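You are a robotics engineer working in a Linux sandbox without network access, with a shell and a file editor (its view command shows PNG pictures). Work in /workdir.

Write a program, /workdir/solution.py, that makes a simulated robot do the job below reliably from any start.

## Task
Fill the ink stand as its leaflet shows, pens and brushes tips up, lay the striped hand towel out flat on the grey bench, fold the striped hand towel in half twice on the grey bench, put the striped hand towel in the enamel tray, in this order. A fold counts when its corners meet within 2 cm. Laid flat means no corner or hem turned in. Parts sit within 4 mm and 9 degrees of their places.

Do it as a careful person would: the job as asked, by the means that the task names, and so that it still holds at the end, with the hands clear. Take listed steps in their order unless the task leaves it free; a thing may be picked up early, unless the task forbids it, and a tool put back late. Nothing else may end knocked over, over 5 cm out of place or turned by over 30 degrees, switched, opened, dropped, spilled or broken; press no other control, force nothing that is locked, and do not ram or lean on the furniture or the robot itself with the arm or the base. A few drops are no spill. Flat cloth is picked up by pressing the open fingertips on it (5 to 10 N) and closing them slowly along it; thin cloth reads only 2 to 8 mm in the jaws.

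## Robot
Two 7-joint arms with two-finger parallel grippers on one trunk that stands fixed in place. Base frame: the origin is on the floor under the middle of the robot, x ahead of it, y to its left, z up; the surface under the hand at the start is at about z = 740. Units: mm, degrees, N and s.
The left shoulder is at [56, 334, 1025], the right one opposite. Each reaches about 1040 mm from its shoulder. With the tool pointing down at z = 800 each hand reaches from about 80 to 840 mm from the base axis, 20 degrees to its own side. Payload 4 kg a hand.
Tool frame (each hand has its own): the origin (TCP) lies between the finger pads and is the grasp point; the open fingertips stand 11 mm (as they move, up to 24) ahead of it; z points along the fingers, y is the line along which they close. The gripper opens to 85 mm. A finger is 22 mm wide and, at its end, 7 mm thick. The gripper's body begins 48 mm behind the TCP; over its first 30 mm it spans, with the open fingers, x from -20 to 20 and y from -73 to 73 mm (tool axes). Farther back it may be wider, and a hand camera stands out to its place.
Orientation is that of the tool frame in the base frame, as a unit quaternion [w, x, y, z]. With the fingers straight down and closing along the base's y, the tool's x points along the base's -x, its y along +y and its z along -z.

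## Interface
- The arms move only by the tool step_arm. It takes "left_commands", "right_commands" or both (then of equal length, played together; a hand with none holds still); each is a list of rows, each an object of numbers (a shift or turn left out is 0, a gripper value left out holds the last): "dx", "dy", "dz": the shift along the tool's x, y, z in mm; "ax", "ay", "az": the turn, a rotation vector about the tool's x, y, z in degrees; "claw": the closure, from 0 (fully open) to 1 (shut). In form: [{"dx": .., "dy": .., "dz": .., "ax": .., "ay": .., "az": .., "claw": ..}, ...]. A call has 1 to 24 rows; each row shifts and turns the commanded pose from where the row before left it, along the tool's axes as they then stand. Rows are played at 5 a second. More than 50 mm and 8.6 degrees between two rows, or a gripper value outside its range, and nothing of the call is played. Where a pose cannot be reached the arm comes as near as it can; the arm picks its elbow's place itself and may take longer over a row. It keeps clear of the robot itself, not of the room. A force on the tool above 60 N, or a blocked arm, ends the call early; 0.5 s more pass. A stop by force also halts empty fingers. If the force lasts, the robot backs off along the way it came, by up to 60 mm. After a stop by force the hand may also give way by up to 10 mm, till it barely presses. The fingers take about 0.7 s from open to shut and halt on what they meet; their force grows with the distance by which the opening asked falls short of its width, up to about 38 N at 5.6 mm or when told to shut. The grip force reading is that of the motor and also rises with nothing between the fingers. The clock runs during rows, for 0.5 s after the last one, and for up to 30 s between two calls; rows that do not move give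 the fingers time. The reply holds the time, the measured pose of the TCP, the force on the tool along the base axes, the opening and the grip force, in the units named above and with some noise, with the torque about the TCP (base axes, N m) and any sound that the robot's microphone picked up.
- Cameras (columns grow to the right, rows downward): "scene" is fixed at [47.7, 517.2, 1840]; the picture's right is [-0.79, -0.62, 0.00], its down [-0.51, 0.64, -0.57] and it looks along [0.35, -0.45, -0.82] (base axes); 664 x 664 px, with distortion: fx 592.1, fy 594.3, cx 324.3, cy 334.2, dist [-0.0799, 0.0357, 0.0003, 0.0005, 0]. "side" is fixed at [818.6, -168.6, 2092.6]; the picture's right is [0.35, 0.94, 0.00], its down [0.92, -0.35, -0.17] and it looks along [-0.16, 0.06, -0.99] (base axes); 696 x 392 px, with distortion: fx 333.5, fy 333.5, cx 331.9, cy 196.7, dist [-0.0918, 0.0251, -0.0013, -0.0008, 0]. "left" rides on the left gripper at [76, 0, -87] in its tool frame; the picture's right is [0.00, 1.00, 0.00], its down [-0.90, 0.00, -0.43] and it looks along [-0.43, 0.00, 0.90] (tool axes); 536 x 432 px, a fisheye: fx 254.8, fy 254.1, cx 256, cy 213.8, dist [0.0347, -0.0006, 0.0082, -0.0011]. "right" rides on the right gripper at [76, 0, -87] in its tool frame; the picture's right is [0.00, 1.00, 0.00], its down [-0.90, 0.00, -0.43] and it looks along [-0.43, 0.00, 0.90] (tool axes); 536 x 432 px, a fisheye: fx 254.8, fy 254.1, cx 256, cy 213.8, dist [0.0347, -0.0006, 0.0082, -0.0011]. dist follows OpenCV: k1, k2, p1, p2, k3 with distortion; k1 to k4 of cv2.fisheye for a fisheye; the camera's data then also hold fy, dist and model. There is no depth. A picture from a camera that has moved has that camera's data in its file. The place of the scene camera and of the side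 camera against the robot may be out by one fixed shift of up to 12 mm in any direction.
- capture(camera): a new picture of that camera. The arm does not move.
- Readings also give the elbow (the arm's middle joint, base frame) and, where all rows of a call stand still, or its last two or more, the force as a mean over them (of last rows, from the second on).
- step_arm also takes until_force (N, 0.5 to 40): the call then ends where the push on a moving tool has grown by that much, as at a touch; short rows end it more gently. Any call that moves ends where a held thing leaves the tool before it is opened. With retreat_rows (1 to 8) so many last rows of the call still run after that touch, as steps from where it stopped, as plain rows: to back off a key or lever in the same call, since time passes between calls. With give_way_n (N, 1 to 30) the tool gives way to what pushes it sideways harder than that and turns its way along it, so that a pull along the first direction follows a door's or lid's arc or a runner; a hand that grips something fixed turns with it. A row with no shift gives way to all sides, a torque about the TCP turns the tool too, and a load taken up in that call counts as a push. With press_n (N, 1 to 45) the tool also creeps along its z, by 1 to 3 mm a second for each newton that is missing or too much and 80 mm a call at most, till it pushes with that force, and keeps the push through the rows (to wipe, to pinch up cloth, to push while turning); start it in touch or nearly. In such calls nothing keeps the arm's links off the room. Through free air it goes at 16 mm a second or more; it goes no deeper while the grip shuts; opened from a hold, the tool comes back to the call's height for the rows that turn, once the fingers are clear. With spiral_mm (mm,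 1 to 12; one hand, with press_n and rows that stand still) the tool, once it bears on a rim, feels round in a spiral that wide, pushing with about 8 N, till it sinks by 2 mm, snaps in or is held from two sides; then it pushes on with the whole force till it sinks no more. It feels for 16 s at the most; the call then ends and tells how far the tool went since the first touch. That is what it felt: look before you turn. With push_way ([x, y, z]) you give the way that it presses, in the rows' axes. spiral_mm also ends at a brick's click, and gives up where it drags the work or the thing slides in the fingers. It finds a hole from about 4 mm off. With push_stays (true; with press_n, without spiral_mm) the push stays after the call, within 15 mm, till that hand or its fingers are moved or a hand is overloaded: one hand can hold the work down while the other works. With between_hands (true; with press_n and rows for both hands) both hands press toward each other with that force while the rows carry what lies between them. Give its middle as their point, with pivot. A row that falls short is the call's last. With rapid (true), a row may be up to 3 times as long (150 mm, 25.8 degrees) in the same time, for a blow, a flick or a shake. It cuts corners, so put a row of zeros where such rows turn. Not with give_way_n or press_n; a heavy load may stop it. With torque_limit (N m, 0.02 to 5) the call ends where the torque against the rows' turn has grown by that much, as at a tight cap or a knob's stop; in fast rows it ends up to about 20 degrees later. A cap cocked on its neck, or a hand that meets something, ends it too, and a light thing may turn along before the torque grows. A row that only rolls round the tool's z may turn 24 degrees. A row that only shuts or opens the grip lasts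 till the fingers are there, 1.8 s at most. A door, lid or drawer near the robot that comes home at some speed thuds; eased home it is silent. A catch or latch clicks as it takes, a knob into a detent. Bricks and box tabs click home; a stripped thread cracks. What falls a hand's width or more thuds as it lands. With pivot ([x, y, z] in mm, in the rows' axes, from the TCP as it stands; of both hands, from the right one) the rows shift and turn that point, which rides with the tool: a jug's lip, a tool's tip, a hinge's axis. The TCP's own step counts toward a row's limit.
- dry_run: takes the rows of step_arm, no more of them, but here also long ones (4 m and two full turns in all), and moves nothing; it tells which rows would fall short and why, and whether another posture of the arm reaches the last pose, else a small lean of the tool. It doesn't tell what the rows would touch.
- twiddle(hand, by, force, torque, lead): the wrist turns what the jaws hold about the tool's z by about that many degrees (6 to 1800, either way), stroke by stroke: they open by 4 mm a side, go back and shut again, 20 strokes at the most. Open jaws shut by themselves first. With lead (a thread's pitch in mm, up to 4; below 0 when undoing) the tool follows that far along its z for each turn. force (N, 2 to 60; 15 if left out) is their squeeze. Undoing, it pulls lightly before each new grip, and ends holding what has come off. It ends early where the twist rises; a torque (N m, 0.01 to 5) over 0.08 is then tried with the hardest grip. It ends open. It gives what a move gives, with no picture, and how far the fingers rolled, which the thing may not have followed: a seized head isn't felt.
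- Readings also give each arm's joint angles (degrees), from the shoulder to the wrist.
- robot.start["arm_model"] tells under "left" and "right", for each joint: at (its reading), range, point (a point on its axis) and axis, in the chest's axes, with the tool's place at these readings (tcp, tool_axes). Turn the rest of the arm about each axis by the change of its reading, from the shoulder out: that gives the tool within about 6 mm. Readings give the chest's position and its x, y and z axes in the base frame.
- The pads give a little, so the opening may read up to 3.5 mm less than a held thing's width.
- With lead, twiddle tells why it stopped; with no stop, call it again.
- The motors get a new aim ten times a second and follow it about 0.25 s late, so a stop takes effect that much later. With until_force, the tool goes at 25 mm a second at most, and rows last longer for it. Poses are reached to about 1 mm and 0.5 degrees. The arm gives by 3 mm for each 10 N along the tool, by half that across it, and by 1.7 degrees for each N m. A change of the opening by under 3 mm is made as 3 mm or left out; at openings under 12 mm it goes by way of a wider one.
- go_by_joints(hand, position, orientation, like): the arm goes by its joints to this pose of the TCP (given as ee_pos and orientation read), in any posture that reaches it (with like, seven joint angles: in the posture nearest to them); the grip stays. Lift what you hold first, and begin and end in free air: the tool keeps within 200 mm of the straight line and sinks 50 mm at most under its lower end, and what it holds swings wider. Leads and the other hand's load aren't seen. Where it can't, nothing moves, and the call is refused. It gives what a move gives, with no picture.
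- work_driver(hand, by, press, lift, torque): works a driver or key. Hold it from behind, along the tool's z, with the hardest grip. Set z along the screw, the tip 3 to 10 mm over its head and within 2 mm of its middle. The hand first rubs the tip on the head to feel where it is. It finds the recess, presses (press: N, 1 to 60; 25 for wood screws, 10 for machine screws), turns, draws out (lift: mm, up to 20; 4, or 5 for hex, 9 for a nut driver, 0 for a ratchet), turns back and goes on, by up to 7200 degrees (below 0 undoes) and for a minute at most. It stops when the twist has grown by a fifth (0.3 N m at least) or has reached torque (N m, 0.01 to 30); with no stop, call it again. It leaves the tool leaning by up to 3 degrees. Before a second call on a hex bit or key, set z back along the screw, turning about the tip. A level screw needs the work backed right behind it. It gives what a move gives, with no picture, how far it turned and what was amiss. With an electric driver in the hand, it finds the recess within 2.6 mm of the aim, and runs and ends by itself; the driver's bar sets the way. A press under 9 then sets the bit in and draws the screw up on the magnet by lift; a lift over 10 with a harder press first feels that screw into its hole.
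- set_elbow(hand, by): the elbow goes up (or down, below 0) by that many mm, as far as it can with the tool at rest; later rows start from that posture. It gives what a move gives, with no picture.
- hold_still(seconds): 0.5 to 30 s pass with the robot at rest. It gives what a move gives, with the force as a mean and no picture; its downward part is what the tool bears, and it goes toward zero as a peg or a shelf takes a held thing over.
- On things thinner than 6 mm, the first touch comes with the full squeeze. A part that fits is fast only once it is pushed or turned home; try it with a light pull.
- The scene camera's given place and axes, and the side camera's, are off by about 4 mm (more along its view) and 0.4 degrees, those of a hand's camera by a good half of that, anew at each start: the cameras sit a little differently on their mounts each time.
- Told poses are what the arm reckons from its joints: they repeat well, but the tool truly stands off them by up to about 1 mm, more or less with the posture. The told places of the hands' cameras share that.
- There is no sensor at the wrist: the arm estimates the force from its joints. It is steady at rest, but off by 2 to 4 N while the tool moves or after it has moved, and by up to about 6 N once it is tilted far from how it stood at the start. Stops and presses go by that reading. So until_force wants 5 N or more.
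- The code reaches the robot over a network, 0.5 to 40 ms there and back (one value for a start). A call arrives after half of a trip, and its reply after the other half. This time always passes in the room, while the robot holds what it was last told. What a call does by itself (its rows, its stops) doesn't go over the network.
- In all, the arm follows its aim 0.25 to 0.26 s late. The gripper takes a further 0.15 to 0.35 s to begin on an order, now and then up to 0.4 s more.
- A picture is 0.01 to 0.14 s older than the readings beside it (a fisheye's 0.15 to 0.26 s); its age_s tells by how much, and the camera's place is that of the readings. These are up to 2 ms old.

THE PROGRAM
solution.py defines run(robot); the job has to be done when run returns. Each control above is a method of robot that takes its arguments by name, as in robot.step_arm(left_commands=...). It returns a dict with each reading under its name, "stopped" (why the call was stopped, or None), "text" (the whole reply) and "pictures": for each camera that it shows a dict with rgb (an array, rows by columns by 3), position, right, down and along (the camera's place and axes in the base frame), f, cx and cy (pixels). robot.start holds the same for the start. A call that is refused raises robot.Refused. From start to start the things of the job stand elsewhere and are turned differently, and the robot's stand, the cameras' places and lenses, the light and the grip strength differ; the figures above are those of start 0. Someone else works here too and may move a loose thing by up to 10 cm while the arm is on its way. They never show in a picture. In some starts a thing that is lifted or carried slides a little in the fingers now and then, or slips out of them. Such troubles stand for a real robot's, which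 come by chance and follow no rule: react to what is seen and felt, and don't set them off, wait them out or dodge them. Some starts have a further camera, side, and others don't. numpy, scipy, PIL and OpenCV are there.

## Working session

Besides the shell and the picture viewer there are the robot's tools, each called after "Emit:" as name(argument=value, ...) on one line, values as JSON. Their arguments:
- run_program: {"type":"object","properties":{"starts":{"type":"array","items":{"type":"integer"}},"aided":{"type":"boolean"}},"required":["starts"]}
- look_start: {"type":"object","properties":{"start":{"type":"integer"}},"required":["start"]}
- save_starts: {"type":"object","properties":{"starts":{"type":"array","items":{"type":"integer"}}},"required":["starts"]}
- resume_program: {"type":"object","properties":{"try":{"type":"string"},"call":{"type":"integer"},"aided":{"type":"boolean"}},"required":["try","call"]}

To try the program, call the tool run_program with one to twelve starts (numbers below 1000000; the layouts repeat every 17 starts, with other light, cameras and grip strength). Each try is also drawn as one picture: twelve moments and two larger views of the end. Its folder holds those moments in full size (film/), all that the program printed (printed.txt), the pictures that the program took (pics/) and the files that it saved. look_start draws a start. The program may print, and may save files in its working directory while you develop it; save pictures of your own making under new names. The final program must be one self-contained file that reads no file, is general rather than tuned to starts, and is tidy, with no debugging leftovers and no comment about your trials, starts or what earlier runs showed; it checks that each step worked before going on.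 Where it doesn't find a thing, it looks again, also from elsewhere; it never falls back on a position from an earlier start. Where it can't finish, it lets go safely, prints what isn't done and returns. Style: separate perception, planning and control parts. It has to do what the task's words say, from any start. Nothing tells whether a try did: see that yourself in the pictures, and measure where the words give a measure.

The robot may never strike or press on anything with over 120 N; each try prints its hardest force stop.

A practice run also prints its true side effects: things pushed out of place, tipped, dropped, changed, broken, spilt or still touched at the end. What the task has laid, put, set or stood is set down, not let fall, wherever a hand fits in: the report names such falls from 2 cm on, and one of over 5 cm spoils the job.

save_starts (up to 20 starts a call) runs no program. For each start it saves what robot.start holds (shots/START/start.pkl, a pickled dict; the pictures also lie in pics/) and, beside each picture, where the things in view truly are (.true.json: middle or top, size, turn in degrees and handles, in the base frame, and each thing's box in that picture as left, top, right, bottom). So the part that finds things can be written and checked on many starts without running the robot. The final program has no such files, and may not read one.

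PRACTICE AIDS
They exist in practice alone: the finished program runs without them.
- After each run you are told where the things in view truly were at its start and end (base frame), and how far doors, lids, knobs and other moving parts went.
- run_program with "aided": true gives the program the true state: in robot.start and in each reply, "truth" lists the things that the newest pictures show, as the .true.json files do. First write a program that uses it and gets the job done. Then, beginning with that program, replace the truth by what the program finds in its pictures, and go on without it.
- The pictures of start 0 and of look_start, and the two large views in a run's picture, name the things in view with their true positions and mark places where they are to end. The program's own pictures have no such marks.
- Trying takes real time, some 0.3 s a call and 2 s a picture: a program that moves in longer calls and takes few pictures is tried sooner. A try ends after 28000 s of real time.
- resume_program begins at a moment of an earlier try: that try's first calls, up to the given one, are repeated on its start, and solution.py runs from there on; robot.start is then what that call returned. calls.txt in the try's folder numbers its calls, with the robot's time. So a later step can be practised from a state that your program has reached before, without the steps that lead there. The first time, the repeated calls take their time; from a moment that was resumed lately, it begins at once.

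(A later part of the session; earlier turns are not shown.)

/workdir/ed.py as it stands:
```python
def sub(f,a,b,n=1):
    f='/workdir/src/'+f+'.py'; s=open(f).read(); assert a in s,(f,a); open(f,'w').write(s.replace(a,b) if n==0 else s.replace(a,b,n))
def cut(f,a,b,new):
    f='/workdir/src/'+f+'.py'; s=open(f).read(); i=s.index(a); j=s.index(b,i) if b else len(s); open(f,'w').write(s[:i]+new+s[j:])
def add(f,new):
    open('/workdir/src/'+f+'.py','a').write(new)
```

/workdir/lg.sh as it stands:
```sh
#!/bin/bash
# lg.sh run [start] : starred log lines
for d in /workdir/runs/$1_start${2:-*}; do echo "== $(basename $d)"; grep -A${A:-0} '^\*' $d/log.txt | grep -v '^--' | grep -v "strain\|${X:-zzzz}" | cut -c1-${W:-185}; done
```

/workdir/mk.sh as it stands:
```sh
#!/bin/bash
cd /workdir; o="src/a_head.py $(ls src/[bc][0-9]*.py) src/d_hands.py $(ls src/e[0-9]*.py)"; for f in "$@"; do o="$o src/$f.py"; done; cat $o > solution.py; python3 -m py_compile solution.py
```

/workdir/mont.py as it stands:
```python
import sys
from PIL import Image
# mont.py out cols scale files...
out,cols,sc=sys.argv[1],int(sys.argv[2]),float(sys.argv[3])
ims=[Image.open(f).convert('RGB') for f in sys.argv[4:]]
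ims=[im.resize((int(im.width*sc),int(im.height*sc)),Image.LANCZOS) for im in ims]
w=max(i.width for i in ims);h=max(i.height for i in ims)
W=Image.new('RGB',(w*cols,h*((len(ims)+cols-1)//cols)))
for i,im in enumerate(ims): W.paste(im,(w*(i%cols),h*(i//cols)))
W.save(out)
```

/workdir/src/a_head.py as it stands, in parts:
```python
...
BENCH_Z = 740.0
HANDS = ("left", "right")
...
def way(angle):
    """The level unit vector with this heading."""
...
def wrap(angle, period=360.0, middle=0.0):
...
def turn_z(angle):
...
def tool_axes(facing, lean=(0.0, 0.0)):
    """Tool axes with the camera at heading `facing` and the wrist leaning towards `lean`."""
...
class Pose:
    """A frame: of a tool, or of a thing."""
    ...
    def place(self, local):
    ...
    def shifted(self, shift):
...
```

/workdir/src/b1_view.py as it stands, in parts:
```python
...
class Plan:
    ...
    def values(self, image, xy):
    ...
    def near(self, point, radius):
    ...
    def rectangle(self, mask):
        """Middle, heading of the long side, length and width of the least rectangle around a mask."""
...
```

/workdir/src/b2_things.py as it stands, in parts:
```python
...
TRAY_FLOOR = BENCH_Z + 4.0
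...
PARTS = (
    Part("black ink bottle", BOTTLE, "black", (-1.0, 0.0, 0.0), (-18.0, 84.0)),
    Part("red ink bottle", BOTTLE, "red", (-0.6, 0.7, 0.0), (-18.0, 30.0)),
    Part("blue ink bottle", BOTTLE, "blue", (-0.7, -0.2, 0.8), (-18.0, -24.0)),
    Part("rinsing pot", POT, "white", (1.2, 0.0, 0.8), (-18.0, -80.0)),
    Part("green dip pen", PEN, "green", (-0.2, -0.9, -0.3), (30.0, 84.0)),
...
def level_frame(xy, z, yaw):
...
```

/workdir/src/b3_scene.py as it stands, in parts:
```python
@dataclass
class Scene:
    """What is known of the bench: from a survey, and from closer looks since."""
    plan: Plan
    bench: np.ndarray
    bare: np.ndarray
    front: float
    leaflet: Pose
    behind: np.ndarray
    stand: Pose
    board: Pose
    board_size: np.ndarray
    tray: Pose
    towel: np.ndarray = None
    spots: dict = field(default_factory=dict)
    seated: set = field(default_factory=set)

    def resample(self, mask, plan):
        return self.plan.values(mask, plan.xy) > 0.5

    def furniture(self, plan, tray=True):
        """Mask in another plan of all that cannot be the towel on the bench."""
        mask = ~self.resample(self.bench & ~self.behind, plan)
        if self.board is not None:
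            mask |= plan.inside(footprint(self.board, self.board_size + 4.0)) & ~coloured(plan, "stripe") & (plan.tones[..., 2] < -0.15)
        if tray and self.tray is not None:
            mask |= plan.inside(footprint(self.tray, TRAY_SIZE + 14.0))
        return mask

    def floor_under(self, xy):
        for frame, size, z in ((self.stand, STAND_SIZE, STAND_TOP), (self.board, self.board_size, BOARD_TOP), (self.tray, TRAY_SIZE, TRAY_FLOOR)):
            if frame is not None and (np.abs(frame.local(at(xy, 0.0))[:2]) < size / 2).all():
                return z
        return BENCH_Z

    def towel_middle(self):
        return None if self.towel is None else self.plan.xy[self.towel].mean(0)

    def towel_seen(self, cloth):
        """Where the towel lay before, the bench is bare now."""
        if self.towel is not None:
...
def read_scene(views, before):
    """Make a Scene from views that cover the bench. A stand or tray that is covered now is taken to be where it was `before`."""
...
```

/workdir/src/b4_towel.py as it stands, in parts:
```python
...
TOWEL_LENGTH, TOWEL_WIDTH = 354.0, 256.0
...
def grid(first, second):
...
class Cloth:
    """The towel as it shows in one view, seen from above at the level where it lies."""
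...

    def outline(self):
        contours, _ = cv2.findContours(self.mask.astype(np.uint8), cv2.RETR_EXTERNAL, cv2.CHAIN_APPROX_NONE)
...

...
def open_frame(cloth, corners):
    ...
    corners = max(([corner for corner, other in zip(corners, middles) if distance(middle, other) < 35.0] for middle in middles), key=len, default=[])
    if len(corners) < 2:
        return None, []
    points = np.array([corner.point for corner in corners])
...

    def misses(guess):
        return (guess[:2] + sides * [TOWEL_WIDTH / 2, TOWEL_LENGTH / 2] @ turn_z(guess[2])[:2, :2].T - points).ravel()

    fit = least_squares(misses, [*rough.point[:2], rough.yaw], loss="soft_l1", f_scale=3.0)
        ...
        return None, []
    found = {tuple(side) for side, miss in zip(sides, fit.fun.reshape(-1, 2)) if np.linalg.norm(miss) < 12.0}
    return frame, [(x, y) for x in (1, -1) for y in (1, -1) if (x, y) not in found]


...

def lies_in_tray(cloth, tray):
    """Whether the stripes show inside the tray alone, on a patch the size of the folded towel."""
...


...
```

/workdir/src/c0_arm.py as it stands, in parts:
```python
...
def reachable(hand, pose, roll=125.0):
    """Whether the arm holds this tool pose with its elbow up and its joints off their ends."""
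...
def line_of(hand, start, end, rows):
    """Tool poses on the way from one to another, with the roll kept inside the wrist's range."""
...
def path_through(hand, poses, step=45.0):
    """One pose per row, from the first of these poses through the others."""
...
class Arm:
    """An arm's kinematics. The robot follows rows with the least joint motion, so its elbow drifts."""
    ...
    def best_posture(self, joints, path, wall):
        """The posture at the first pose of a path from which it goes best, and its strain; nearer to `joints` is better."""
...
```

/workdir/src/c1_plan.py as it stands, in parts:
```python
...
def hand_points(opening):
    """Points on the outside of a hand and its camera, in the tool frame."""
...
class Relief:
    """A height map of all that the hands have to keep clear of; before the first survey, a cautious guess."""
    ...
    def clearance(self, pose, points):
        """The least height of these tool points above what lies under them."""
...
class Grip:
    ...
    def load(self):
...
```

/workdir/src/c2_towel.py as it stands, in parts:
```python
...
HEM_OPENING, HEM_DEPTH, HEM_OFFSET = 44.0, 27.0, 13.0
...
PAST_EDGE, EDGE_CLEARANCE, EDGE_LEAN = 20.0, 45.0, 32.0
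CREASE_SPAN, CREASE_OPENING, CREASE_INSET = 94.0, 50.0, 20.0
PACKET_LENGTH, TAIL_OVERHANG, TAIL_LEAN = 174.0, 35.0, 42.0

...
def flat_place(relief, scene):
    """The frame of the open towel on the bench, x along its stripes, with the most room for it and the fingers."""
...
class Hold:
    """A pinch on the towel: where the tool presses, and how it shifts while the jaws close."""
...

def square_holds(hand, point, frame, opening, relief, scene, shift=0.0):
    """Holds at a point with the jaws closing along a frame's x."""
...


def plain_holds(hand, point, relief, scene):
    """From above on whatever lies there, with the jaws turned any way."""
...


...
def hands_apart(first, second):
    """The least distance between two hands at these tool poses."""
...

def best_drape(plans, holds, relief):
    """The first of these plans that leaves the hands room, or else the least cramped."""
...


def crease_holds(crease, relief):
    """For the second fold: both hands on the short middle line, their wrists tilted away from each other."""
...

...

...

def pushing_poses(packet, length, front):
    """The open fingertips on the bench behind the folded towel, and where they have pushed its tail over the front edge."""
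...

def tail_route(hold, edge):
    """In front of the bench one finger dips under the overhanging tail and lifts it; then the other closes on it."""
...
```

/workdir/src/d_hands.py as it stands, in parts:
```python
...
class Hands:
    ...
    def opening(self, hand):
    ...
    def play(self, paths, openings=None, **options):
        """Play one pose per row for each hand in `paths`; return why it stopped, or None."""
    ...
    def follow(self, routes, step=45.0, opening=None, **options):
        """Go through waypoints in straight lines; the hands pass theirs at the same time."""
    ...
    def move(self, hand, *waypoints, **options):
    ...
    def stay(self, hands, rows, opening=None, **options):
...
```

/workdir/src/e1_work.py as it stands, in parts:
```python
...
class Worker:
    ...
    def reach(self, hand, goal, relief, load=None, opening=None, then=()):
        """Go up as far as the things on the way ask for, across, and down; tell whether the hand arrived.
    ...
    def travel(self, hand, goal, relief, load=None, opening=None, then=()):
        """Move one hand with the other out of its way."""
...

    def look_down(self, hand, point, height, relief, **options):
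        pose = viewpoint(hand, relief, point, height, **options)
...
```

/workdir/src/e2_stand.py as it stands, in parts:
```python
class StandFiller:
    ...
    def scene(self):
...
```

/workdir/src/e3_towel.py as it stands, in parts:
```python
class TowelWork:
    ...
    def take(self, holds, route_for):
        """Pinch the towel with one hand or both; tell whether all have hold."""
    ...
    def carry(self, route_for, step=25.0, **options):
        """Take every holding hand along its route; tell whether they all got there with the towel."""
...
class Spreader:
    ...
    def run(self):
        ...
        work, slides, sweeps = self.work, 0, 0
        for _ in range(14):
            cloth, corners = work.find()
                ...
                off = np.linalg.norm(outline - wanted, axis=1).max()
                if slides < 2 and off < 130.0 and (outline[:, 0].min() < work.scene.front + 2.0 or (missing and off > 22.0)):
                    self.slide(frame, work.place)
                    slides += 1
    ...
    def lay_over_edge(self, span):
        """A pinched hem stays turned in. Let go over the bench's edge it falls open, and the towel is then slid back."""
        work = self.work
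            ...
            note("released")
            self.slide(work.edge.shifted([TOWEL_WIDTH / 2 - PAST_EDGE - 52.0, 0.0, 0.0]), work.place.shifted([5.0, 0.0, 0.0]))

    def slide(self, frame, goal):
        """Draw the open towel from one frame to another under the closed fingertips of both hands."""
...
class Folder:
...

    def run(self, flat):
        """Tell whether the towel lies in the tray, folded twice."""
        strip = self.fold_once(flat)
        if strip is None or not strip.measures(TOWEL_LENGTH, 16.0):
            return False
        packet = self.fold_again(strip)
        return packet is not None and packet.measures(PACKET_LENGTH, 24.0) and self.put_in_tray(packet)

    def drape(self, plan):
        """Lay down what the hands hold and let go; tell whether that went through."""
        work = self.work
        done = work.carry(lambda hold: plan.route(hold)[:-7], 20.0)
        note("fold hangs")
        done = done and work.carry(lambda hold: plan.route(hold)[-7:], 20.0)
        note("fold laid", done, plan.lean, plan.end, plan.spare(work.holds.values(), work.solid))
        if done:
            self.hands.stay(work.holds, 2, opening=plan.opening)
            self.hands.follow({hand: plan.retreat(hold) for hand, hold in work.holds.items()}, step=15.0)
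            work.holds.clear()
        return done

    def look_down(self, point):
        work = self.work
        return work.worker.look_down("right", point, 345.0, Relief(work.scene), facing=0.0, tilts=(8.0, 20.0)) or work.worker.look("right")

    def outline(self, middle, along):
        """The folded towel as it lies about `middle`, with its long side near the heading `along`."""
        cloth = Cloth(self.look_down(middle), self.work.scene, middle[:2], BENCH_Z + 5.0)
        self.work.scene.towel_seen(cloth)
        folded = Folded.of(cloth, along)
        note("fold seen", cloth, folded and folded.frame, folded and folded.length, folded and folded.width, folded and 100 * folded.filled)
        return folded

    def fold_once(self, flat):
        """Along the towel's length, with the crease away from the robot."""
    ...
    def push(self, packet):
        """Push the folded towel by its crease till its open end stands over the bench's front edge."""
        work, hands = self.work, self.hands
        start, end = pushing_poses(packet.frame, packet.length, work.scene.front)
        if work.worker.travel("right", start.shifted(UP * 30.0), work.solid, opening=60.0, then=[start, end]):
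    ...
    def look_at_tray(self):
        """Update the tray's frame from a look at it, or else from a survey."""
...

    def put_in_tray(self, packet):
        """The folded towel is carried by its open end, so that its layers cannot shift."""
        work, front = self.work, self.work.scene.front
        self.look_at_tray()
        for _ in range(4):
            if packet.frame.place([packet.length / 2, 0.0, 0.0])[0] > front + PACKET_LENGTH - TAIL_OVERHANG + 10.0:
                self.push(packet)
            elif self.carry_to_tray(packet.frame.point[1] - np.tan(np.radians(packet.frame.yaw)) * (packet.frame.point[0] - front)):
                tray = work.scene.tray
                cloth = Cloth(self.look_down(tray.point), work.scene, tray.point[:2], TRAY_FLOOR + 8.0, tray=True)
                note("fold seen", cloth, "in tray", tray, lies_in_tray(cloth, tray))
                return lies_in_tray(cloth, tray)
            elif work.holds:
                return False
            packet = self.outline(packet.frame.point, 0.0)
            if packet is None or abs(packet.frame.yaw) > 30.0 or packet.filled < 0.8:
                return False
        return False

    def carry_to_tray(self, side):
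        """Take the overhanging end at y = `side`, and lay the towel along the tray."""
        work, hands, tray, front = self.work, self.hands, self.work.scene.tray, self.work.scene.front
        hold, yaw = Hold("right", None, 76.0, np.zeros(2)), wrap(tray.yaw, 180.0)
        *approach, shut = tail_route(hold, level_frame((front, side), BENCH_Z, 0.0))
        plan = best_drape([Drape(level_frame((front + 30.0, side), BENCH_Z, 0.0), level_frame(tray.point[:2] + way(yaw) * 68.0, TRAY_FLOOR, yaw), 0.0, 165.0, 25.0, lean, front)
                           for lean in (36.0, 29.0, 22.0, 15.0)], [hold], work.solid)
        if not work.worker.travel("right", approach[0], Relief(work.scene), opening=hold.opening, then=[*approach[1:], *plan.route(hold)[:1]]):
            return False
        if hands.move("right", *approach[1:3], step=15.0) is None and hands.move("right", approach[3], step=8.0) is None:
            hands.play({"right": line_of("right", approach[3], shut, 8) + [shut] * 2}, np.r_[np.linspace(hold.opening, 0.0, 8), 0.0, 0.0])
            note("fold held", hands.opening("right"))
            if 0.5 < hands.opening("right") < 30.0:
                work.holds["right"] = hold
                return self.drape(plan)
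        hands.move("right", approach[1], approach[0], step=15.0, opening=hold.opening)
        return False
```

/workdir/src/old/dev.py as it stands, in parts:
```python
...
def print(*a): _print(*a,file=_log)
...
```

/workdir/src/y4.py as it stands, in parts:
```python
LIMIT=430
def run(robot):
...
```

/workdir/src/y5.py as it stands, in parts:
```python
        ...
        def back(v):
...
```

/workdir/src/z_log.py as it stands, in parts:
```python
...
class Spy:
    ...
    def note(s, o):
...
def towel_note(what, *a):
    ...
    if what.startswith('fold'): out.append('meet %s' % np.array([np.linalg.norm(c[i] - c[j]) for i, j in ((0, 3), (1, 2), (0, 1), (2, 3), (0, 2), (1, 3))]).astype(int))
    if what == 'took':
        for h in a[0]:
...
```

View /workdir/v/a.png

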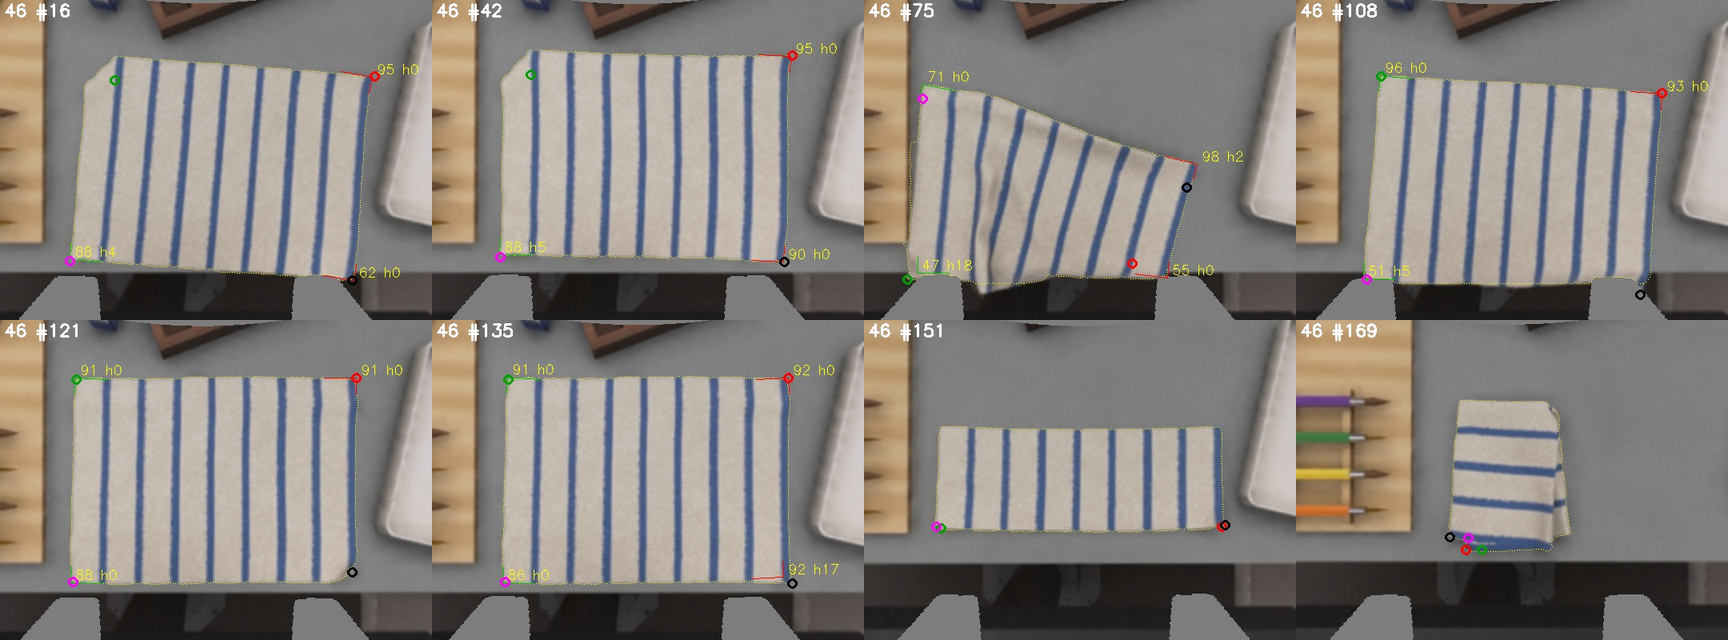

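```bash
cd /workdir; cp -r src src_034; python3 - <<'E'
exec(open('/workdir/ed.py').read())
sub('c2_towel','''CREASE_SPAN, CREASE_OPENING, CREASE_INSET = 94.0, 50.0, 20.0
PACKET_LENGTH, TAIL_OVERHANG, TAIL_LEAN = 174.0, 35.0, 42.0''','''TAIL_OVERHANG, TAIL_LEAN = 35.0, 42.0''')
cut('c2_towel','def square_holds','def plain_holds','')
cut('c2_towel','@dataclass\nclass Drape','def best_drape','''@dataclass
class Drape:
    """How to lift the towel by one edge or crease and lay it down again, drawn out along the x of `end`.

    `start` and `end` are frames with their origin between the hands, which are `span` apart along y; `length` hangs
    below them. Given the bench's `front`, the lower hem is sunk beyond that edge and drawn over it, so that it cannot tuck under.
    """
    start: Pose
    end: Pose
    span: float
    length: float
    lean: float
    front: float = None

    OPENING = 22.0

    def low(self, hold):
        """The height of the fingertips' middle when the lower one is just over the ground."""
        return 4.0 + (self.OPENING / 2 + 7.0) * np.sin(np.radians(self.lean)) + 0.1 * abs(hold.tilt)

    def route(self, hold):
        half, low, clear = self.span / 2, self.low(hold), self.length + 42.0
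        if self.front is None:
            base, lean = self.end.shifted(-self.end.axes[:, 0] * self.length), self.lean / 2
            arc = [(-12.0, clear), (10.0, self.length), *(way(angle) * self.length for angle in (65.0, 35.0))]
        else:
            base, lean, radius = level_frame((self.front, self.end.point[1]), BENCH_Z, 0.0), EDGE_LEAN, 0.75 * self.length - 22.0
            arc = [(-EDGE_CLEARANCE, clear), (-EDGE_CLEARANCE, radius), (0.0, radius), *(way(angle) * radius for angle in (60.0, 35.0))]
        shift, swing = base.place([arc[0][0], 0.0, 0.0]) - self.start.point, wrap(base.yaw - self.start.yaw)
        turning = [hold.pose(level_frame(self.start.point + shift * share, BENCH_Z, self.start.yaw + swing * share), 0.0, half, clear, (lean * share, 0.0))
                   for share in (0.0, 0.25, 0.5, 0.75)]
        return [*turning, *(hold.pose(base, x, half, height, (lean, 0.0)) for x, height in arc),
                hold.pose(self.end, -20.0, half, low + 14.0, (self.lean, 0.0)), hold.pose(self.end, 0.0, half, low, (self.lean, 0.0))]

    def retreat(self, hold):
        """Off the cloth along the fingers without lifting it, then up."""
        ahead, up = np.sin(np.radians(self.lean)) * 36.0, np.cos(np.radians(self.lean)) * 24.0
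        return [hold.pose(self.end, ahead, self.span / 2, self.low(hold) + up, (0.8 * self.lean, 0.0)),
                hold.pose(self.end, 1.2 * ahead, self.span / 2, self.low(hold) + 75.0, (0.5 * self.lean, 0.0))]

    def spare(self, holds, relief):
        """The room that the hands have at the end, in mm; far below 0 if it is out of reach."""
        body = hand_points(self.OPENING)
        body = body[body[:, 2] < 0.0]
        return min(relief.clearance(pose, body) if reachable(hold.hand, pose, 135.0) else -500.0
                   for hold in holds for pose in self.route(hold)[-2:] + self.retreat(hold))


''')
cut('c2_towel','def crease_holds','def tail_route','''def crease_holds(crease, span, opening, relief):
    """Both hands on a crease that is to be, the left at its near end, with their wrists tilted clear of each other and of things."""
    body = hand_points(opening)
    body = body[body[:, 2] < 0.0]

    def hold_at(hand, tilt):
        hold = Hold(hand, None, opening, np.zeros(2), hand == "left", None, tilt)
        hold.tool = hold.pose(crease, 0.0, span / 2 + np.sign(tilt) * -4.0, 5.0 + 0.1 * abs(tilt))
        return hold

    def merit(holds):
        room = min(relief.clearance(hold.tool, body) if reachable(hold.hand, hold.tool) else -500.0 for hold in holds)
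        return min(room, hands_apart(*(hold.tool for hold in holds)) - 18.0, 8.0) - 0.05 * sum(abs(hold.tilt) for hold in holds)

    return max(([hold_at("left", left), hold_at("right", right)] for left in (0.0, 7.0, 14.0, 21.0) for right in (0.0, 7.0, -7.0, -14.0)), key=merit)


def packet_side(relief, front, place):
    """The y at which the folded towel has room by the front edge, and the right hand reaches it best from there."""
    sides = np.arange(max(place.point[1], -55.0), place.point[1] - 1.0, -6.0)
    rims = [grid(front + np.arange(40.0, 161.0, 20.0), side + np.array([-0.25, 0.25]) * TOWEL_LENGTH) for side in sides]
    return max(zip(sides, rims), key=lambda entry: min(14.0, relief.plan.values(relief.room, entry[1]).min()))[0]


def pushing_poses(packet, front):
    """The open fingertips on the bench behind the folded towel, and where they have pushed its tail over the front edge."""
    start = packet.frame.place([packet.depth / 2 + 24.0, 0.0, 25.0])
    return Pose(start, tool_axes(packet.frame.yaw)), Pose(np.array([front + TOWEL_WIDTH / 2 - TAIL_OVERHANG + 9.0, start[1], start[2]]), tool_axes(0.0))


''')
cut('b4_towel','@dataclass\nclass Folded','def lies_in_tray','''@dataclass
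class Folded:
    """The outline of the folded towel: a frame with x across its long side, its size, and how much of that it fills."""
    frame: Pose
    breadth: float
    depth: float
    filled: float

    @classmethod
    def of(cls, cloth):
        if not cloth.mask.any():
            return None
        middle, angle, breadth, depth = cloth.plan.rectangle(cloth.mask)
        return cls(level_frame(middle, BENCH_Z, wrap(angle - 90.0, 180.0)), breadth, depth, cloth.area / (breadth * depth))

    def measures(self, breadth, depth, spare):
        """Whether it has about this size: layers that miss each other make it larger."""
        return -10.0 < self.breadth - breadth < spare and -10.0 < self.depth - depth < spare and self.filled > 0.86 and abs(self.frame.yaw) < 25.0


''')
sub('b4_towel','''    if len(corners) < 2:
        return None, []''','''    if not corners or cloth.area < 0.45 * TOWEL_LENGTH * TOWEL_WIDTH:
        return None, []''')
sub('b4_towel','''        return (guess[:2] + sides * [TOWEL_WIDTH / 2, TOWEL_LENGTH / 2] @ turn_z(guess[2])[:2, :2].T - points).ravel()
''','''        placed = guess[:2] + sides * [TOWEL_WIDTH / 2, TOWEL_LENGTH / 2] @ turn_z(guess[2])[:2, :2].T
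        return np.r_[(placed - points).ravel(), 0.2 * (guess[2] - rough.yaw)]
''')
sub('b4_towel','zip(sides, fit.fun.reshape(-1, 2)) if np.linalg.norm(miss) < 12.0}','zip(sides, fit.fun[:-1].reshape(-1, 2)) if np.linalg.norm(miss) < 8.5}')
sub('e3_towel','if slides < 2 and off < 130.0','if slides < 3 and off < 170.0')
sub('e3_towel','for _ in range(14):','for _ in range(18):')
sub('e3_towel','''            self.slide(work.edge.shifted([TOWEL_WIDTH / 2 - PAST_EDGE - 52.0, 0.0, 0.0]), work.place.shifted([5.0, 0.0, 0.0]))
''','')
sub('e3_towel','''Let go over the bench's edge it falls open, and the towel is then slid back."""''','''Let go over the bench's edge it falls open; the towel is slid back later."""''')
sub('e3_towel','self.slide(frame, work.place)','self.slide(frame, work.place.shifted([3.0, 0.0, 0.0]))')
cut('e3_towel','''    def run(self, flat):''','    def look_down','''    def run(self, flat):
        """Tell whether the towel lies in the tray, folded twice."""
        work, front = self.work, self.work.scene.front
        half = self.fold(flat, TOWEL_WIDTH - 2 * HEM_OFFSET, TOWEL_LENGTH / 2, HEM_OPENING, work.place.point[1])
        if half is None or not half.measures(TOWEL_WIDTH, TOWEL_LENGTH / 2, 99.0):
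            return False
        packet = self.fold(half.frame, half.depth - 2 * INSET, TOWEL_WIDTH / 2, OPEN2, packet_side(work.solid, front, work.place))
        return packet is not None and packet.measures(TOWEL_LENGTH / 2, TOWEL_WIDTH / 2, 99.0) and self.put_in_tray(packet)

    def fold(self, frame, span, depth, opening, side):
        """Fold along the x of a frame, to `depth`. The hands turn the towel in the air, so that it ends at y = `side`
        with its crease away from the robot. Return its outline, or None."""
        work, front = self.work, self.work.scene.front
        crease = level_frame(frame.point, BENCH_Z, frame.yaw + 90.0)
        holds = crease_holds(crease, span, opening, work.solid)
        plan = best_drape([Drape(crease, level_frame((front + depth + ahead, side), BENCH_Z, 0.0), span - 2.0, depth - 14.0, lean, front)
                           for lean in (40.0, 34.0, 28.0, 22.0, 15.0) for ahead in (6.0, -6.0)], holds, work.solid)
        note("fold plan", [hold.tilt for hold in holds], plan.lean, plan.end, plan.spare(holds, work.solid))
        return self.outline(plan.end.place([10.0 - depth / 2, 0.0, 0.0])) if work.take(holds, plan.route) and self.drape(plan) else None

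    def drape(self, plan):
        """Lay down what the hands hold and let go; tell whether that went through."""
        work = self.work
        done = work.carry(lambda hold: plan.route(hold)[:5], 20.0)
        note("fold hangs")
        done = done and work.carry(lambda hold: plan.route(hold)[5:], 20.0)
        note("fold laid", done, plan.lean)
        if done:
            self.hands.stay(work.holds, 2, opening=plan.OPENING)
            self.hands.follow({hand: plan.retreat(hold) for hand, hold in work.holds.items()}, step=15.0)
            work.holds.clear()
        return done

''')
cut('e3_towel','    def outline(self','    def push','''    def outline(self, middle):
        """The folded towel as it lies about `middle`."""
        cloth = Cloth(self.look_down(middle), self.work.scene, middle[:2], BENCH_Z + 5.0)
        self.work.scene.towel_seen(cloth)
        folded = Folded.of(cloth)
        note("fold seen", cloth, folded and folded.frame, folded and folded.breadth, folded and folded.depth, folded and 100 * folded.filled)
        return folded

''')
sub('e3_towel','pushing_poses(packet.frame, packet.length, work.scene.front)','pushing_poses(packet, work.scene.front)')
cut('e3_towel','    def put_in_tray',None,'''    def put_in_tray(self, packet):
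        """The folded towel is carried by its open end, so that its layers cannot shift."""
        work, front = self.work, self.work.scene.front
        self.look_at_tray()
        for _ in range(5):
            if packet.frame.place([packet.depth / 2, 0.0, 0.0])[0] > front + TOWEL_WIDTH / 2 - TAIL_OVERHANG + 12.0:
                self.push(packet)
            elif self.carry_to_tray(packet.frame.point[1]):
                tray = work.scene.tray
                cloth = Cloth(self.look_down(tray.point), work.scene, tray.point[:2], TRAY_FLOOR + 8.0, tray=True)
                note("fold seen", cloth, "in tray", tray, lies_in_tray(cloth, tray))
                return lies_in_tray(cloth, tray)
            elif work.holds:
                return False
            packet = self.outline(packet.frame.point)
            if packet is None or abs(packet.frame.yaw) > 30.0 or packet.filled < 0.8:
                return False
        return False

    def carry_to_tray(self, side):
        """Take the overhanging end, whose middle is at y = `side`, and lay the towel across the tray."""
        work, hands, tray, front = self.work, self.hands, self.work.scene.tray, self.work.scene.front
        hold = Hold("right", None, 76.0, np.zeros(2))
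        for aside in np.arange(0.0, 61.0, 6.0):
            edge = level_frame((front, side + aside), BENCH_Z, 0.0)
            *approach, shut = tail_route(hold, edge)
            if all(reachable("right", pose.shifted([0.0, -18.0, 0.0])) for pose in (*approach, shut)):
                break
        across = level_frame(tray.point, TRAY_FLOOR, wrap(tray.yaw, 180.0) - 90.0)
        plan = best_drape([Drape(edge.shifted([15.0, 0.0, 0.0]), across.shifted(across.axes @ [38.0, aside, 0.0]), 0.0, TOWEL_WIDTH / 2 - 25.0, lean)
                           for lean in (34.0, 28.0, 22.0, 15.0, 8.0)], [hold], work.solid)
        note("fold plan", aside, plan.lean, plan.end, plan.spare([hold], work.solid))
        if not work.worker.travel("right", approach[0], Relief(work.scene), opening=hold.opening, then=[*approach[1:], *plan.route(hold)]):
            return False
        if hands.move("right", *approach[1:3], step=15.0) is None and hands.move("right", approach[3], step=8.0) is None:
            hands.play({"right": line_of("right", approach[3], shut, 8) + [shut] * 2}, np.r_[np.linspace(hold.opening, 0.0, 8), 0.0, 0.0])
            note("fold held", hands.opening("right"))
            if 0.5 < hands.opening("right") < 30.0:
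                work.holds["right"] = hold
                return self.drape(plan)
        hands.move("right", approach[1], approach[0], step=15.0, opening=hold.opening)
        return False
''')
sub('y4','LIMIT=430','LIMIT=430; INSET=18.; OPEN2=50.')
sub('z_log',"    if what == 'took':","    if what in ('released', 'slid') or what.startswith('fold'): out.append('x %s' % (c[:, 0] - SPY.worker.scene.front).astype(int))\n    if what == 'took':")
E
cat > t1.py <<'E'
exec(open('tl.py').read())
import time
# offline check of the fold plans in all layouts, with the stand filled
def start_scene(k):
    st=pickle.load(open('shots/%d/start.pkl'%k,'rb')); return st
for run,start in [(24,s) for s in (11,12,15)]+[(13,s) for s in S13]:
    try: vs=views(run,start)[:3]; sc=read_scene(vs,None)
    except Exception as e: print(run,start,'no',e); continue
    if sc.stand is None or sc.tray is None: print(start,'no stand/tray'); continue
    sc.seated=set(PARTS); solid=Relief(sc,towel=False)
    for sp in sc.spots.values():
        if sp: sc.bare|=sc.plan.near(sp[0],70)&sc.bench
    solid=Relief(sc,towel=False); place=flat_place(solid,sc); front=sc.front
    st=pickle.load(open('shots/%d/start.pkl'%(start%17),'rb')); arms={h:Arm(st,h) for h in HANDS}
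    o=[]; frame=place; side2=packet_side(solid,front,place)
    for span,depth,op,side in ((230.,177.,44.,place.point[1]),(145.,128.,50.,side2)):
        crease=level_frame(frame.point,BENCH_Z,frame.yaw+90); holds=crease_holds(crease,span,op,solid)
        plan=best_drape([Drape(crease,level_frame((front+depth+a,side),BENCH_Z,0.),span-2,depth-14,l,front) for l in (40.,34.,28.,22.,15.) for a in (6.,-6.)],holds,solid)
        s=[arms[h.hand].best_posture(np.array(st[h.hand+'_joint angles']),path_through(h.hand,[h.tool,h.tool,*plan.route(h),*plan.retreat(h)]),solid.wall)[1] for h in holds]
        ap=min(hands_apart(a,b) for a,b in zip(*[plan.route(h) for h in holds]))
        o.append('tilt %s lean %d spare %d strain %s apart %d'%([int(h.tilt) for h in holds],plan.lean,plan.spare(holds,solid),np.round(s).astype(int),ap))
        frame=level_frame(plan.end.place([20-depth/2,0,0]),BENCH_Z,0.)
    hold=Hold('right',None,76.,np.zeros(2))
    for aside in np.arange(0.,61.,6.):
        edge=level_frame((front,side2+aside),BENCH_Z,0.); R=tail_route(hold,edge)
        if all(reachable('right',p.shifted([0,-18,0])) for p in R): break
    ac=level_frame(sc.tray.point,TRAY_FLOOR,wrap(sc.tray.yaw,180.)-90)
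    plan=best_drape([Drape(edge.shifted([15,0,0]),ac.shifted(ac.axes@[38,aside,0]),0.,103.,l) for l in (34.,28.,22.,15.,8.)],[hold],solid)
    s=arms['right'].best_posture(np.array(st['right_joint angles']),path_through('right',[R[0],*R,*plan.route(hold),*plan.retreat(hold)]),solid.wall)[1]
    print(start,'f%d y%d'%(front,place.point[1]),' | '.join(o),'| side %d+%d lean %d spare %d strain %d'%(side2,aside,plan.lean,plan.spare([hold],solid),s))
E
python3 t1.py
```

```text
11 f194 y-103 tilt [0, 0] lean 40 spare 24 strain [-7 -4] apart 91 | tilt [7, 7] lean 40 spare 23 strain [-4 -4] apart 33 | side -55+0 lean 34 spare 7 strain -3
12 f242 y-149 tilt [0, 0] lean 40 spare 24 strain [-6 -4] apart 91 | tilt [7, 7] lean 40 spare 23 strain [-4 -4] apart 33 | side -55+0 lean 34 spare 7 strain -2
15 f300 y-30 tilt [0, 0] lean 40 spare 24 strain [-7 -3] apart 91 | tilt [7, 7] lean 40 spare 23 strain [-4 -3] apart 33 | side -30+0 lean 34 spare 7 strain 1
0 f254 y-36 tilt [0, 0] lean 40 spare 24 strain [-7 -3] apart 91 | tilt [7, 7] lean 40 spare 23 strain [-5 -4] apart 33 | side -36+0 lean 34 spare 7 strain -2
1 f198 y-148 tilt [0, 0] lean 40 spare 24 strain [-7 -4] apart 91 | tilt [7, 7] lean 40 spare 23 strain [-4 -4] apart 33 | side -55+0 lean 28 spare 11 strain -4
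2 f196 y-107 tilt [0, 0] lean 40 spare 24 strain [-7 -4] apart 91 | tilt [7, 7] lean 40 spare 23 strain [-4 -4] apart 33 | side -55+0 lean 34 spare 7 strain -2
3 f200 y-115 tilt [0, 0] lean 40 spare 24 strain [-7 -4] apart 91 | tilt [7, 7] lean 40 spare 23 strain [-4 -4] apart 33 | side -55+0 lean 34 spare 7 strain -2
4 f252 y-102 tilt [0, 0] lean 40 spare 24 strain [-7 -4] apart 91 | tilt [7, 7] lean 40 spare 23 strain [-4 -4] apart 33 | side -55+0 lean 34 spare 7 strain 0
7 f202 y-205 tilt [0, 0] lean 40 spare 24 strain [-5 -4] apart 91 | tilt [7, 7] lean 40 spare 23 strain [-3 -5] apart 33 | side -91+36 lean 28 spare 11 strain -3
8 f300 y-104 tilt [0, 0] lean 40 spare 24 strain [-7 -3] apart 91 | tilt [7, 7] lean 40 spare 23 strain [-4 -3] apart 33 | side -55+0 lean 34 spare 7 strain -1
10 f196 y-117 tilt [0, 0] lean 40 spare 24 strain [-7 -4] apart 91 | tilt [7, 7] lean 40 spare 23 strain [-4 -4] apart 33 | side -55+0 lean 28 spare 11 strain -2
12 f242 y-149 tilt [0, 0] lean 40 spare 24 strain [-6 -4] apart 91 | tilt [7, 7] lean 40 spare 23 strain [-4 -4] apart 33 | side -55+0 lean 34 spare 7 strain -2
13 f198 y-139 tilt [0, 0] lean 40 spare 24 strain [-7 -4] apart 91 | tilt [7, 7] lean 40 spare 23 strain [-4 -4] apart 33 | side -55+0 lean 34 spare 7 strain -3
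14 f194 y-107 tilt [0, 0] lean 40 spare 24 strain [-7 -4] apart 91 | tilt [7, 7] lean 40 spare 23 strain [-4 -4] apart 33 | side -55+0 lean 34 spare 7 strain -3
16 f204 y-99 tilt [0, 0] lean 40 spare 24 strain [-7 -4] apart 91 | tilt [7, 7] lean 40 spare 23 strain [-4 -4] apart 33 | side -55+0 lean 34 spare 7 strain -2
```

```bash
cd /workdir; python3 - <<'E'
exec(open('/workdir/ed.py').read())
sub('c2_towel','span / 2 + np.sign(tilt) * -4.0,','span / 2,')
sub('y4','INSET=18.','INSET=19.')
E
./mk.sh z_log y4
```

```text
(no output)
```

Emit:
resume_program(try="024_start32", call=63, aided=true)

```text
start 32: the program ran to its end; ended at 557 s after 198 calls; force stops 0; side effects: studio towel is still touched; picture: runs/035_start32/film.png
truly, at the start (base frame, mm): ink stand middle [677.0, -92.0, 753.0], turned -103.0 degrees; black ink bottle middle [648.0, 216.0, 776.0], turned -166.0 degrees; red ink bottle middle [654.0, 301.0, 776.0], turned 132.0 degrees; blue ink bottle middle [670.0, 128.0, 767.0], turned 129.0 degrees; rinsing pot middle [595.0, 82.0, 766.0], turned 118.0 degrees; green dip pen middle [452.0, 270.0, 764.0], turned -1.0 degrees; orange dip pen middle [366.0, 270.0, 764.0], turned -1.0 degrees; purple ink brush middle [495.0, 269.0, 764.0], turned -1.0 degrees; yellow ink brush middle [409.0, 270.0, 764.0], turned -1.0 degrees; striped hand towel middle [549.0, -81.0, 761.0], its own corners [[499.0, -171.0, 743.0], [492.0, -28.0, 741.0], [521.0, -72.0, 787.0], [620.0, -167.0, 778.0]], 26% lying open; grey bench top [686.0, -66.0, 740.0], turned -90.0 degrees; towel tray top [484.0, -349.0, 744.0], turned -89.0 degrees; pen board middle [498.0, 269.0, 749.0], turned -91.0 degrees; enamel tray middle [484.0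, -349.0, 752.0], turned -89.0 degrees
truly, at the end (base frame, mm): ink stand middle [677.0, -92.0, 753.0], turned -103.0 degrees; black ink bottle middle [648.0, 216.0, 776.0], turned -166.0 degrees; red ink bottle middle [654.0, 301.0, 776.0], turned 132.0 degrees; blue ink bottle middle [670.0, 128.0, 767.0], turned 129.0 degrees; rinsing pot middle [611.0, 82.0, 766.0], turned 115.0 degrees; green dip pen middle [452.0, 270.0, 764.0], turned -1.0 degrees; orange dip pen middle [366.0, 270.0, 764.0], turned -1.0 degrees; purple ink brush middle [495.0, 269.0, 764.0], turned -1.0 degrees; yellow ink brush middle [409.0, 270.0, 764.0], turned -1.0 degrees; striped hand towel middle [387.0, -43.0, 746.0], its own corners [[509.0, -163.0, 749.0], [340.0, 142.0, 741.0], [355.0, 111.0, 741.0], [428.0, -222.0, 756.0]], 37% lying open; grey bench top [686.0, -66.0, 740.0], turned -90.0 degrees; towel tray top [484.0, -349.0, 744.0], turned -89.0 degrees; enamel tray middle [484.0, -349.0, 752.0], turned -89.0 degrees; pen board middle [498.0, 269.0, 749.0], turned -91.0 degrees; ink stand leaflet middle [911.0, -45.0, 873.0], turned -101.0 degrees
```

```bash
cd /workdir; ./lg.sh 035; d=runs/035_start32; python3 mont.py v/a.png 5 0.8 $d/i*.jpg
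```

```text
== 035_start32
* place [442.  -37.4 740. ] 2.0 298.0
* #16 t148 inspect right area 1.00 C0.99 h0 f78 c2:4 S0.95 h3 f78 c3:4 S0.94 h0 f78 c0:3 C0.88 h3 f78 c1:5 | open 1.0 top 6 z [1 1 1 1]
* #16 t148 open [449.6 -32.3] 4.7 [] | open 1.0 top 6 z [1 1 1 1]
* FLAT
* #16 t148 fold plan [0.0, 0.0] 40.0 [481.  -37.4] 0.0 7.7 meet [253 257 353 351 440 429] x [ 39  13 269 291] | open 1.0 top 6 z [1 1 1 1]
* #24 t181 took {'left': (2.5, None), 'right': (2.5, None)} l->c1:157 r->c3:159 | open 0.92 top 23 z [1 1 1 1]
* #26 t188 fold hangs meet [251 251  10  33 261 241] x [-55 -54 -43 -74] | open 0.11 top 218 z [46 43 42 50]
* #27 t193 fold laid True 40.0 meet [255 257   7   9 264 248] x [21 23 20 23] | open 0.51 top 27 z [1 1 1 3]
* #33 t204 fold seen area 0.50 [405.  -34.4] 0.0 261.0 178.0 97.5 meet [255 257   7   9 264 248] x [22 24 20 23] | open 0.54 top 7 z [1 1 1 3]
* #33 t204 fold plan [7.0, 7.0] 40.0 [432.  -37.4] 0.0 23.2 meet [255 257   7   9 264 248] x [22 24 20 23] | open 0.54 top 7 z [1 1 1 3]
* #40 t227 took {'left': (2.5, None), 'right': (2.8, None)} l->c1:109 r->c3:183 | open 0.46 top 34 z [2 1 1 1]
* #42 t233 fold hangs meet [ 11  59 169 147 139 176] x [-63  47 -12 -64] | open 0.17 top 172 z [46  1 -5 56]
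* #43 t237 fold laid True 40.0 meet [  6  60 195 198 200 192] x [ 26  -9 -61  30] | open 0.34 top 37 z [  1 -67 -36   3]
* #49 t249 fold seen area 0.32 [365. -63.] -1.7 232.4 164.3 75.0 meet [  6  60 193 195 198 190] x [ 26  -2 -57  29] | open 0.35 top 33 z [  1 -68 -43   3]
* REDO
* #55 t254 inspect right area 0.32 S1.00 h3 f78 FALSE S0.90 h0 f78 c0:4 | open 0.35 top 33 z [  1 -68 -43   3]
* #55 t254 open None [] | open 0.35 top 33 z [  1 -68 -43   3]
* #62 t275 took {'right': (3.6, (78.0, 1.0))} r->c3:72 | open 0.32 top 34 z [  1 -67 -45   3]
* #71 t294 inspect left area 0.39 C0.68 h28 f78 FALSE | open 0.4 top 85 z [24  2  1 22]
* #77 t309 took {'left': (2.8, None)} l->c2:22 | open 0.4 top 85 z [24  2  1 22]
* #80 t315 stretched 328.5 | open 0.18 top 302 z [213 131 259 209]
* #82 t320 shaken | open 0.22 top 301 z [216 123 264 210]
* #85 t325 trail left area 0.22 False [91, 80, 63] | open 0.3 top 110 z [28  1 72 20]
* #95 t341 inspect left area 0.51 C0.96 h11 f78 c1:1 C0.62 h25 f46 c2:6 C0.54 h54 f72 c0:24 | open 0.48 top 52 z [ 1  7  8 15]
* #100 t357 took {'left': (2.5, (78.0, 1.0))} l->c1:18 | open 0.47 top 52 z [ 1  1 10 14]
* #103 t363 stretched 354.1 | open 0.2 top 302 z [212 274 103 217]
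* #105 t369 shaken | open 0.21 top 300 z [208 274  85 213]
* #108 t374 trail left area 0.24 False [63, 124, 103] | open 0.37 top 111 z [22 79 10 27]
* #118 t390 inspect left area 0.52 C0.87 h24 f48 FALSE C0.78 h7 f78 c2:5 S0.67 h5 f30 c0:3 C0.42 h11 f28 FALSE C0.40 h7 f50 c1:5 | open 0.48 top 52 z [1 2 1 6]
* #123 t403 took {'left': (2.5, (78.0, 1.0))} l->c2:18 | open 0.44 top 52 z [1 3 1 6]
* #126 t410 stretched 364.5 | open 0.2 top 313 z [217 214 275 220]
* #128 t414 shaken | open 0.18 top 300 z [206 140 277 209]
* #141 t437 inspect right area 0.29 S0.94 h7 f36 FALSE C0.79 h0 f38 c2:5 S0.50 h0 f74 c0:5 S0.43 h15 f34 FALSE | open 0.28 top 35 z [1 1 1 2]
* #141 t437 open None [] | open 0.28 top 35 z [1 1 1 2]
* #148 t454 took {'left': (2.8, (38.0, 1.0)), 'right': (2.8, (36.0, 1.0))} l->c2:1 r->c0:78 | open 0.27 top 46 z [ 1  1 14  1]
* #151 t460 stretched 363.4 | open 0.18 top 320 z [204 188 287 219]
* #153 t465 shaken | open 0.2 top 313 z [193 134 286 227]
* #166 t485 inspect right area 0.27 S0.98 h12 f52 c3:22 C0.85 h7 f48 FALSE C0.44 h15 f12 FALSE | open 0.27 top 47 z [1 1 1 2]
* #166 t485 open None [] | open 0.27 top 47 z [1 1 1 2]
* #173 t506 took {'left': (2.5, (48.0, 1.0)), 'right': (2.5, (52.0, -1.0))} l->c1:29 r->c3:19 | open 0.24 top 36 z [7 1 1 1]
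* #176 t514 stretched 350.3 | open 0.16 top 302 z [181 230 194 245]
* #178 t518 shaken | open 0.19 top 301 z [179 240 204 250]
* #181 t524 trail left area 0.10 False [17, 22, 26] | open 0.16 top 111 z [ 1 38  1 57]
* #195 t547 inspect right area 0.37 S0.96 h0 f42 c0:2 S0.94 h5 f68 c3:3 C0.62 h0 f42 c1:4 | open 0.37 top 32 z [ 9  1  1 16]
* #195 t547 open None [] | open 0.37 top 32 z [ 9  1  1 16]
* LIMIT
```

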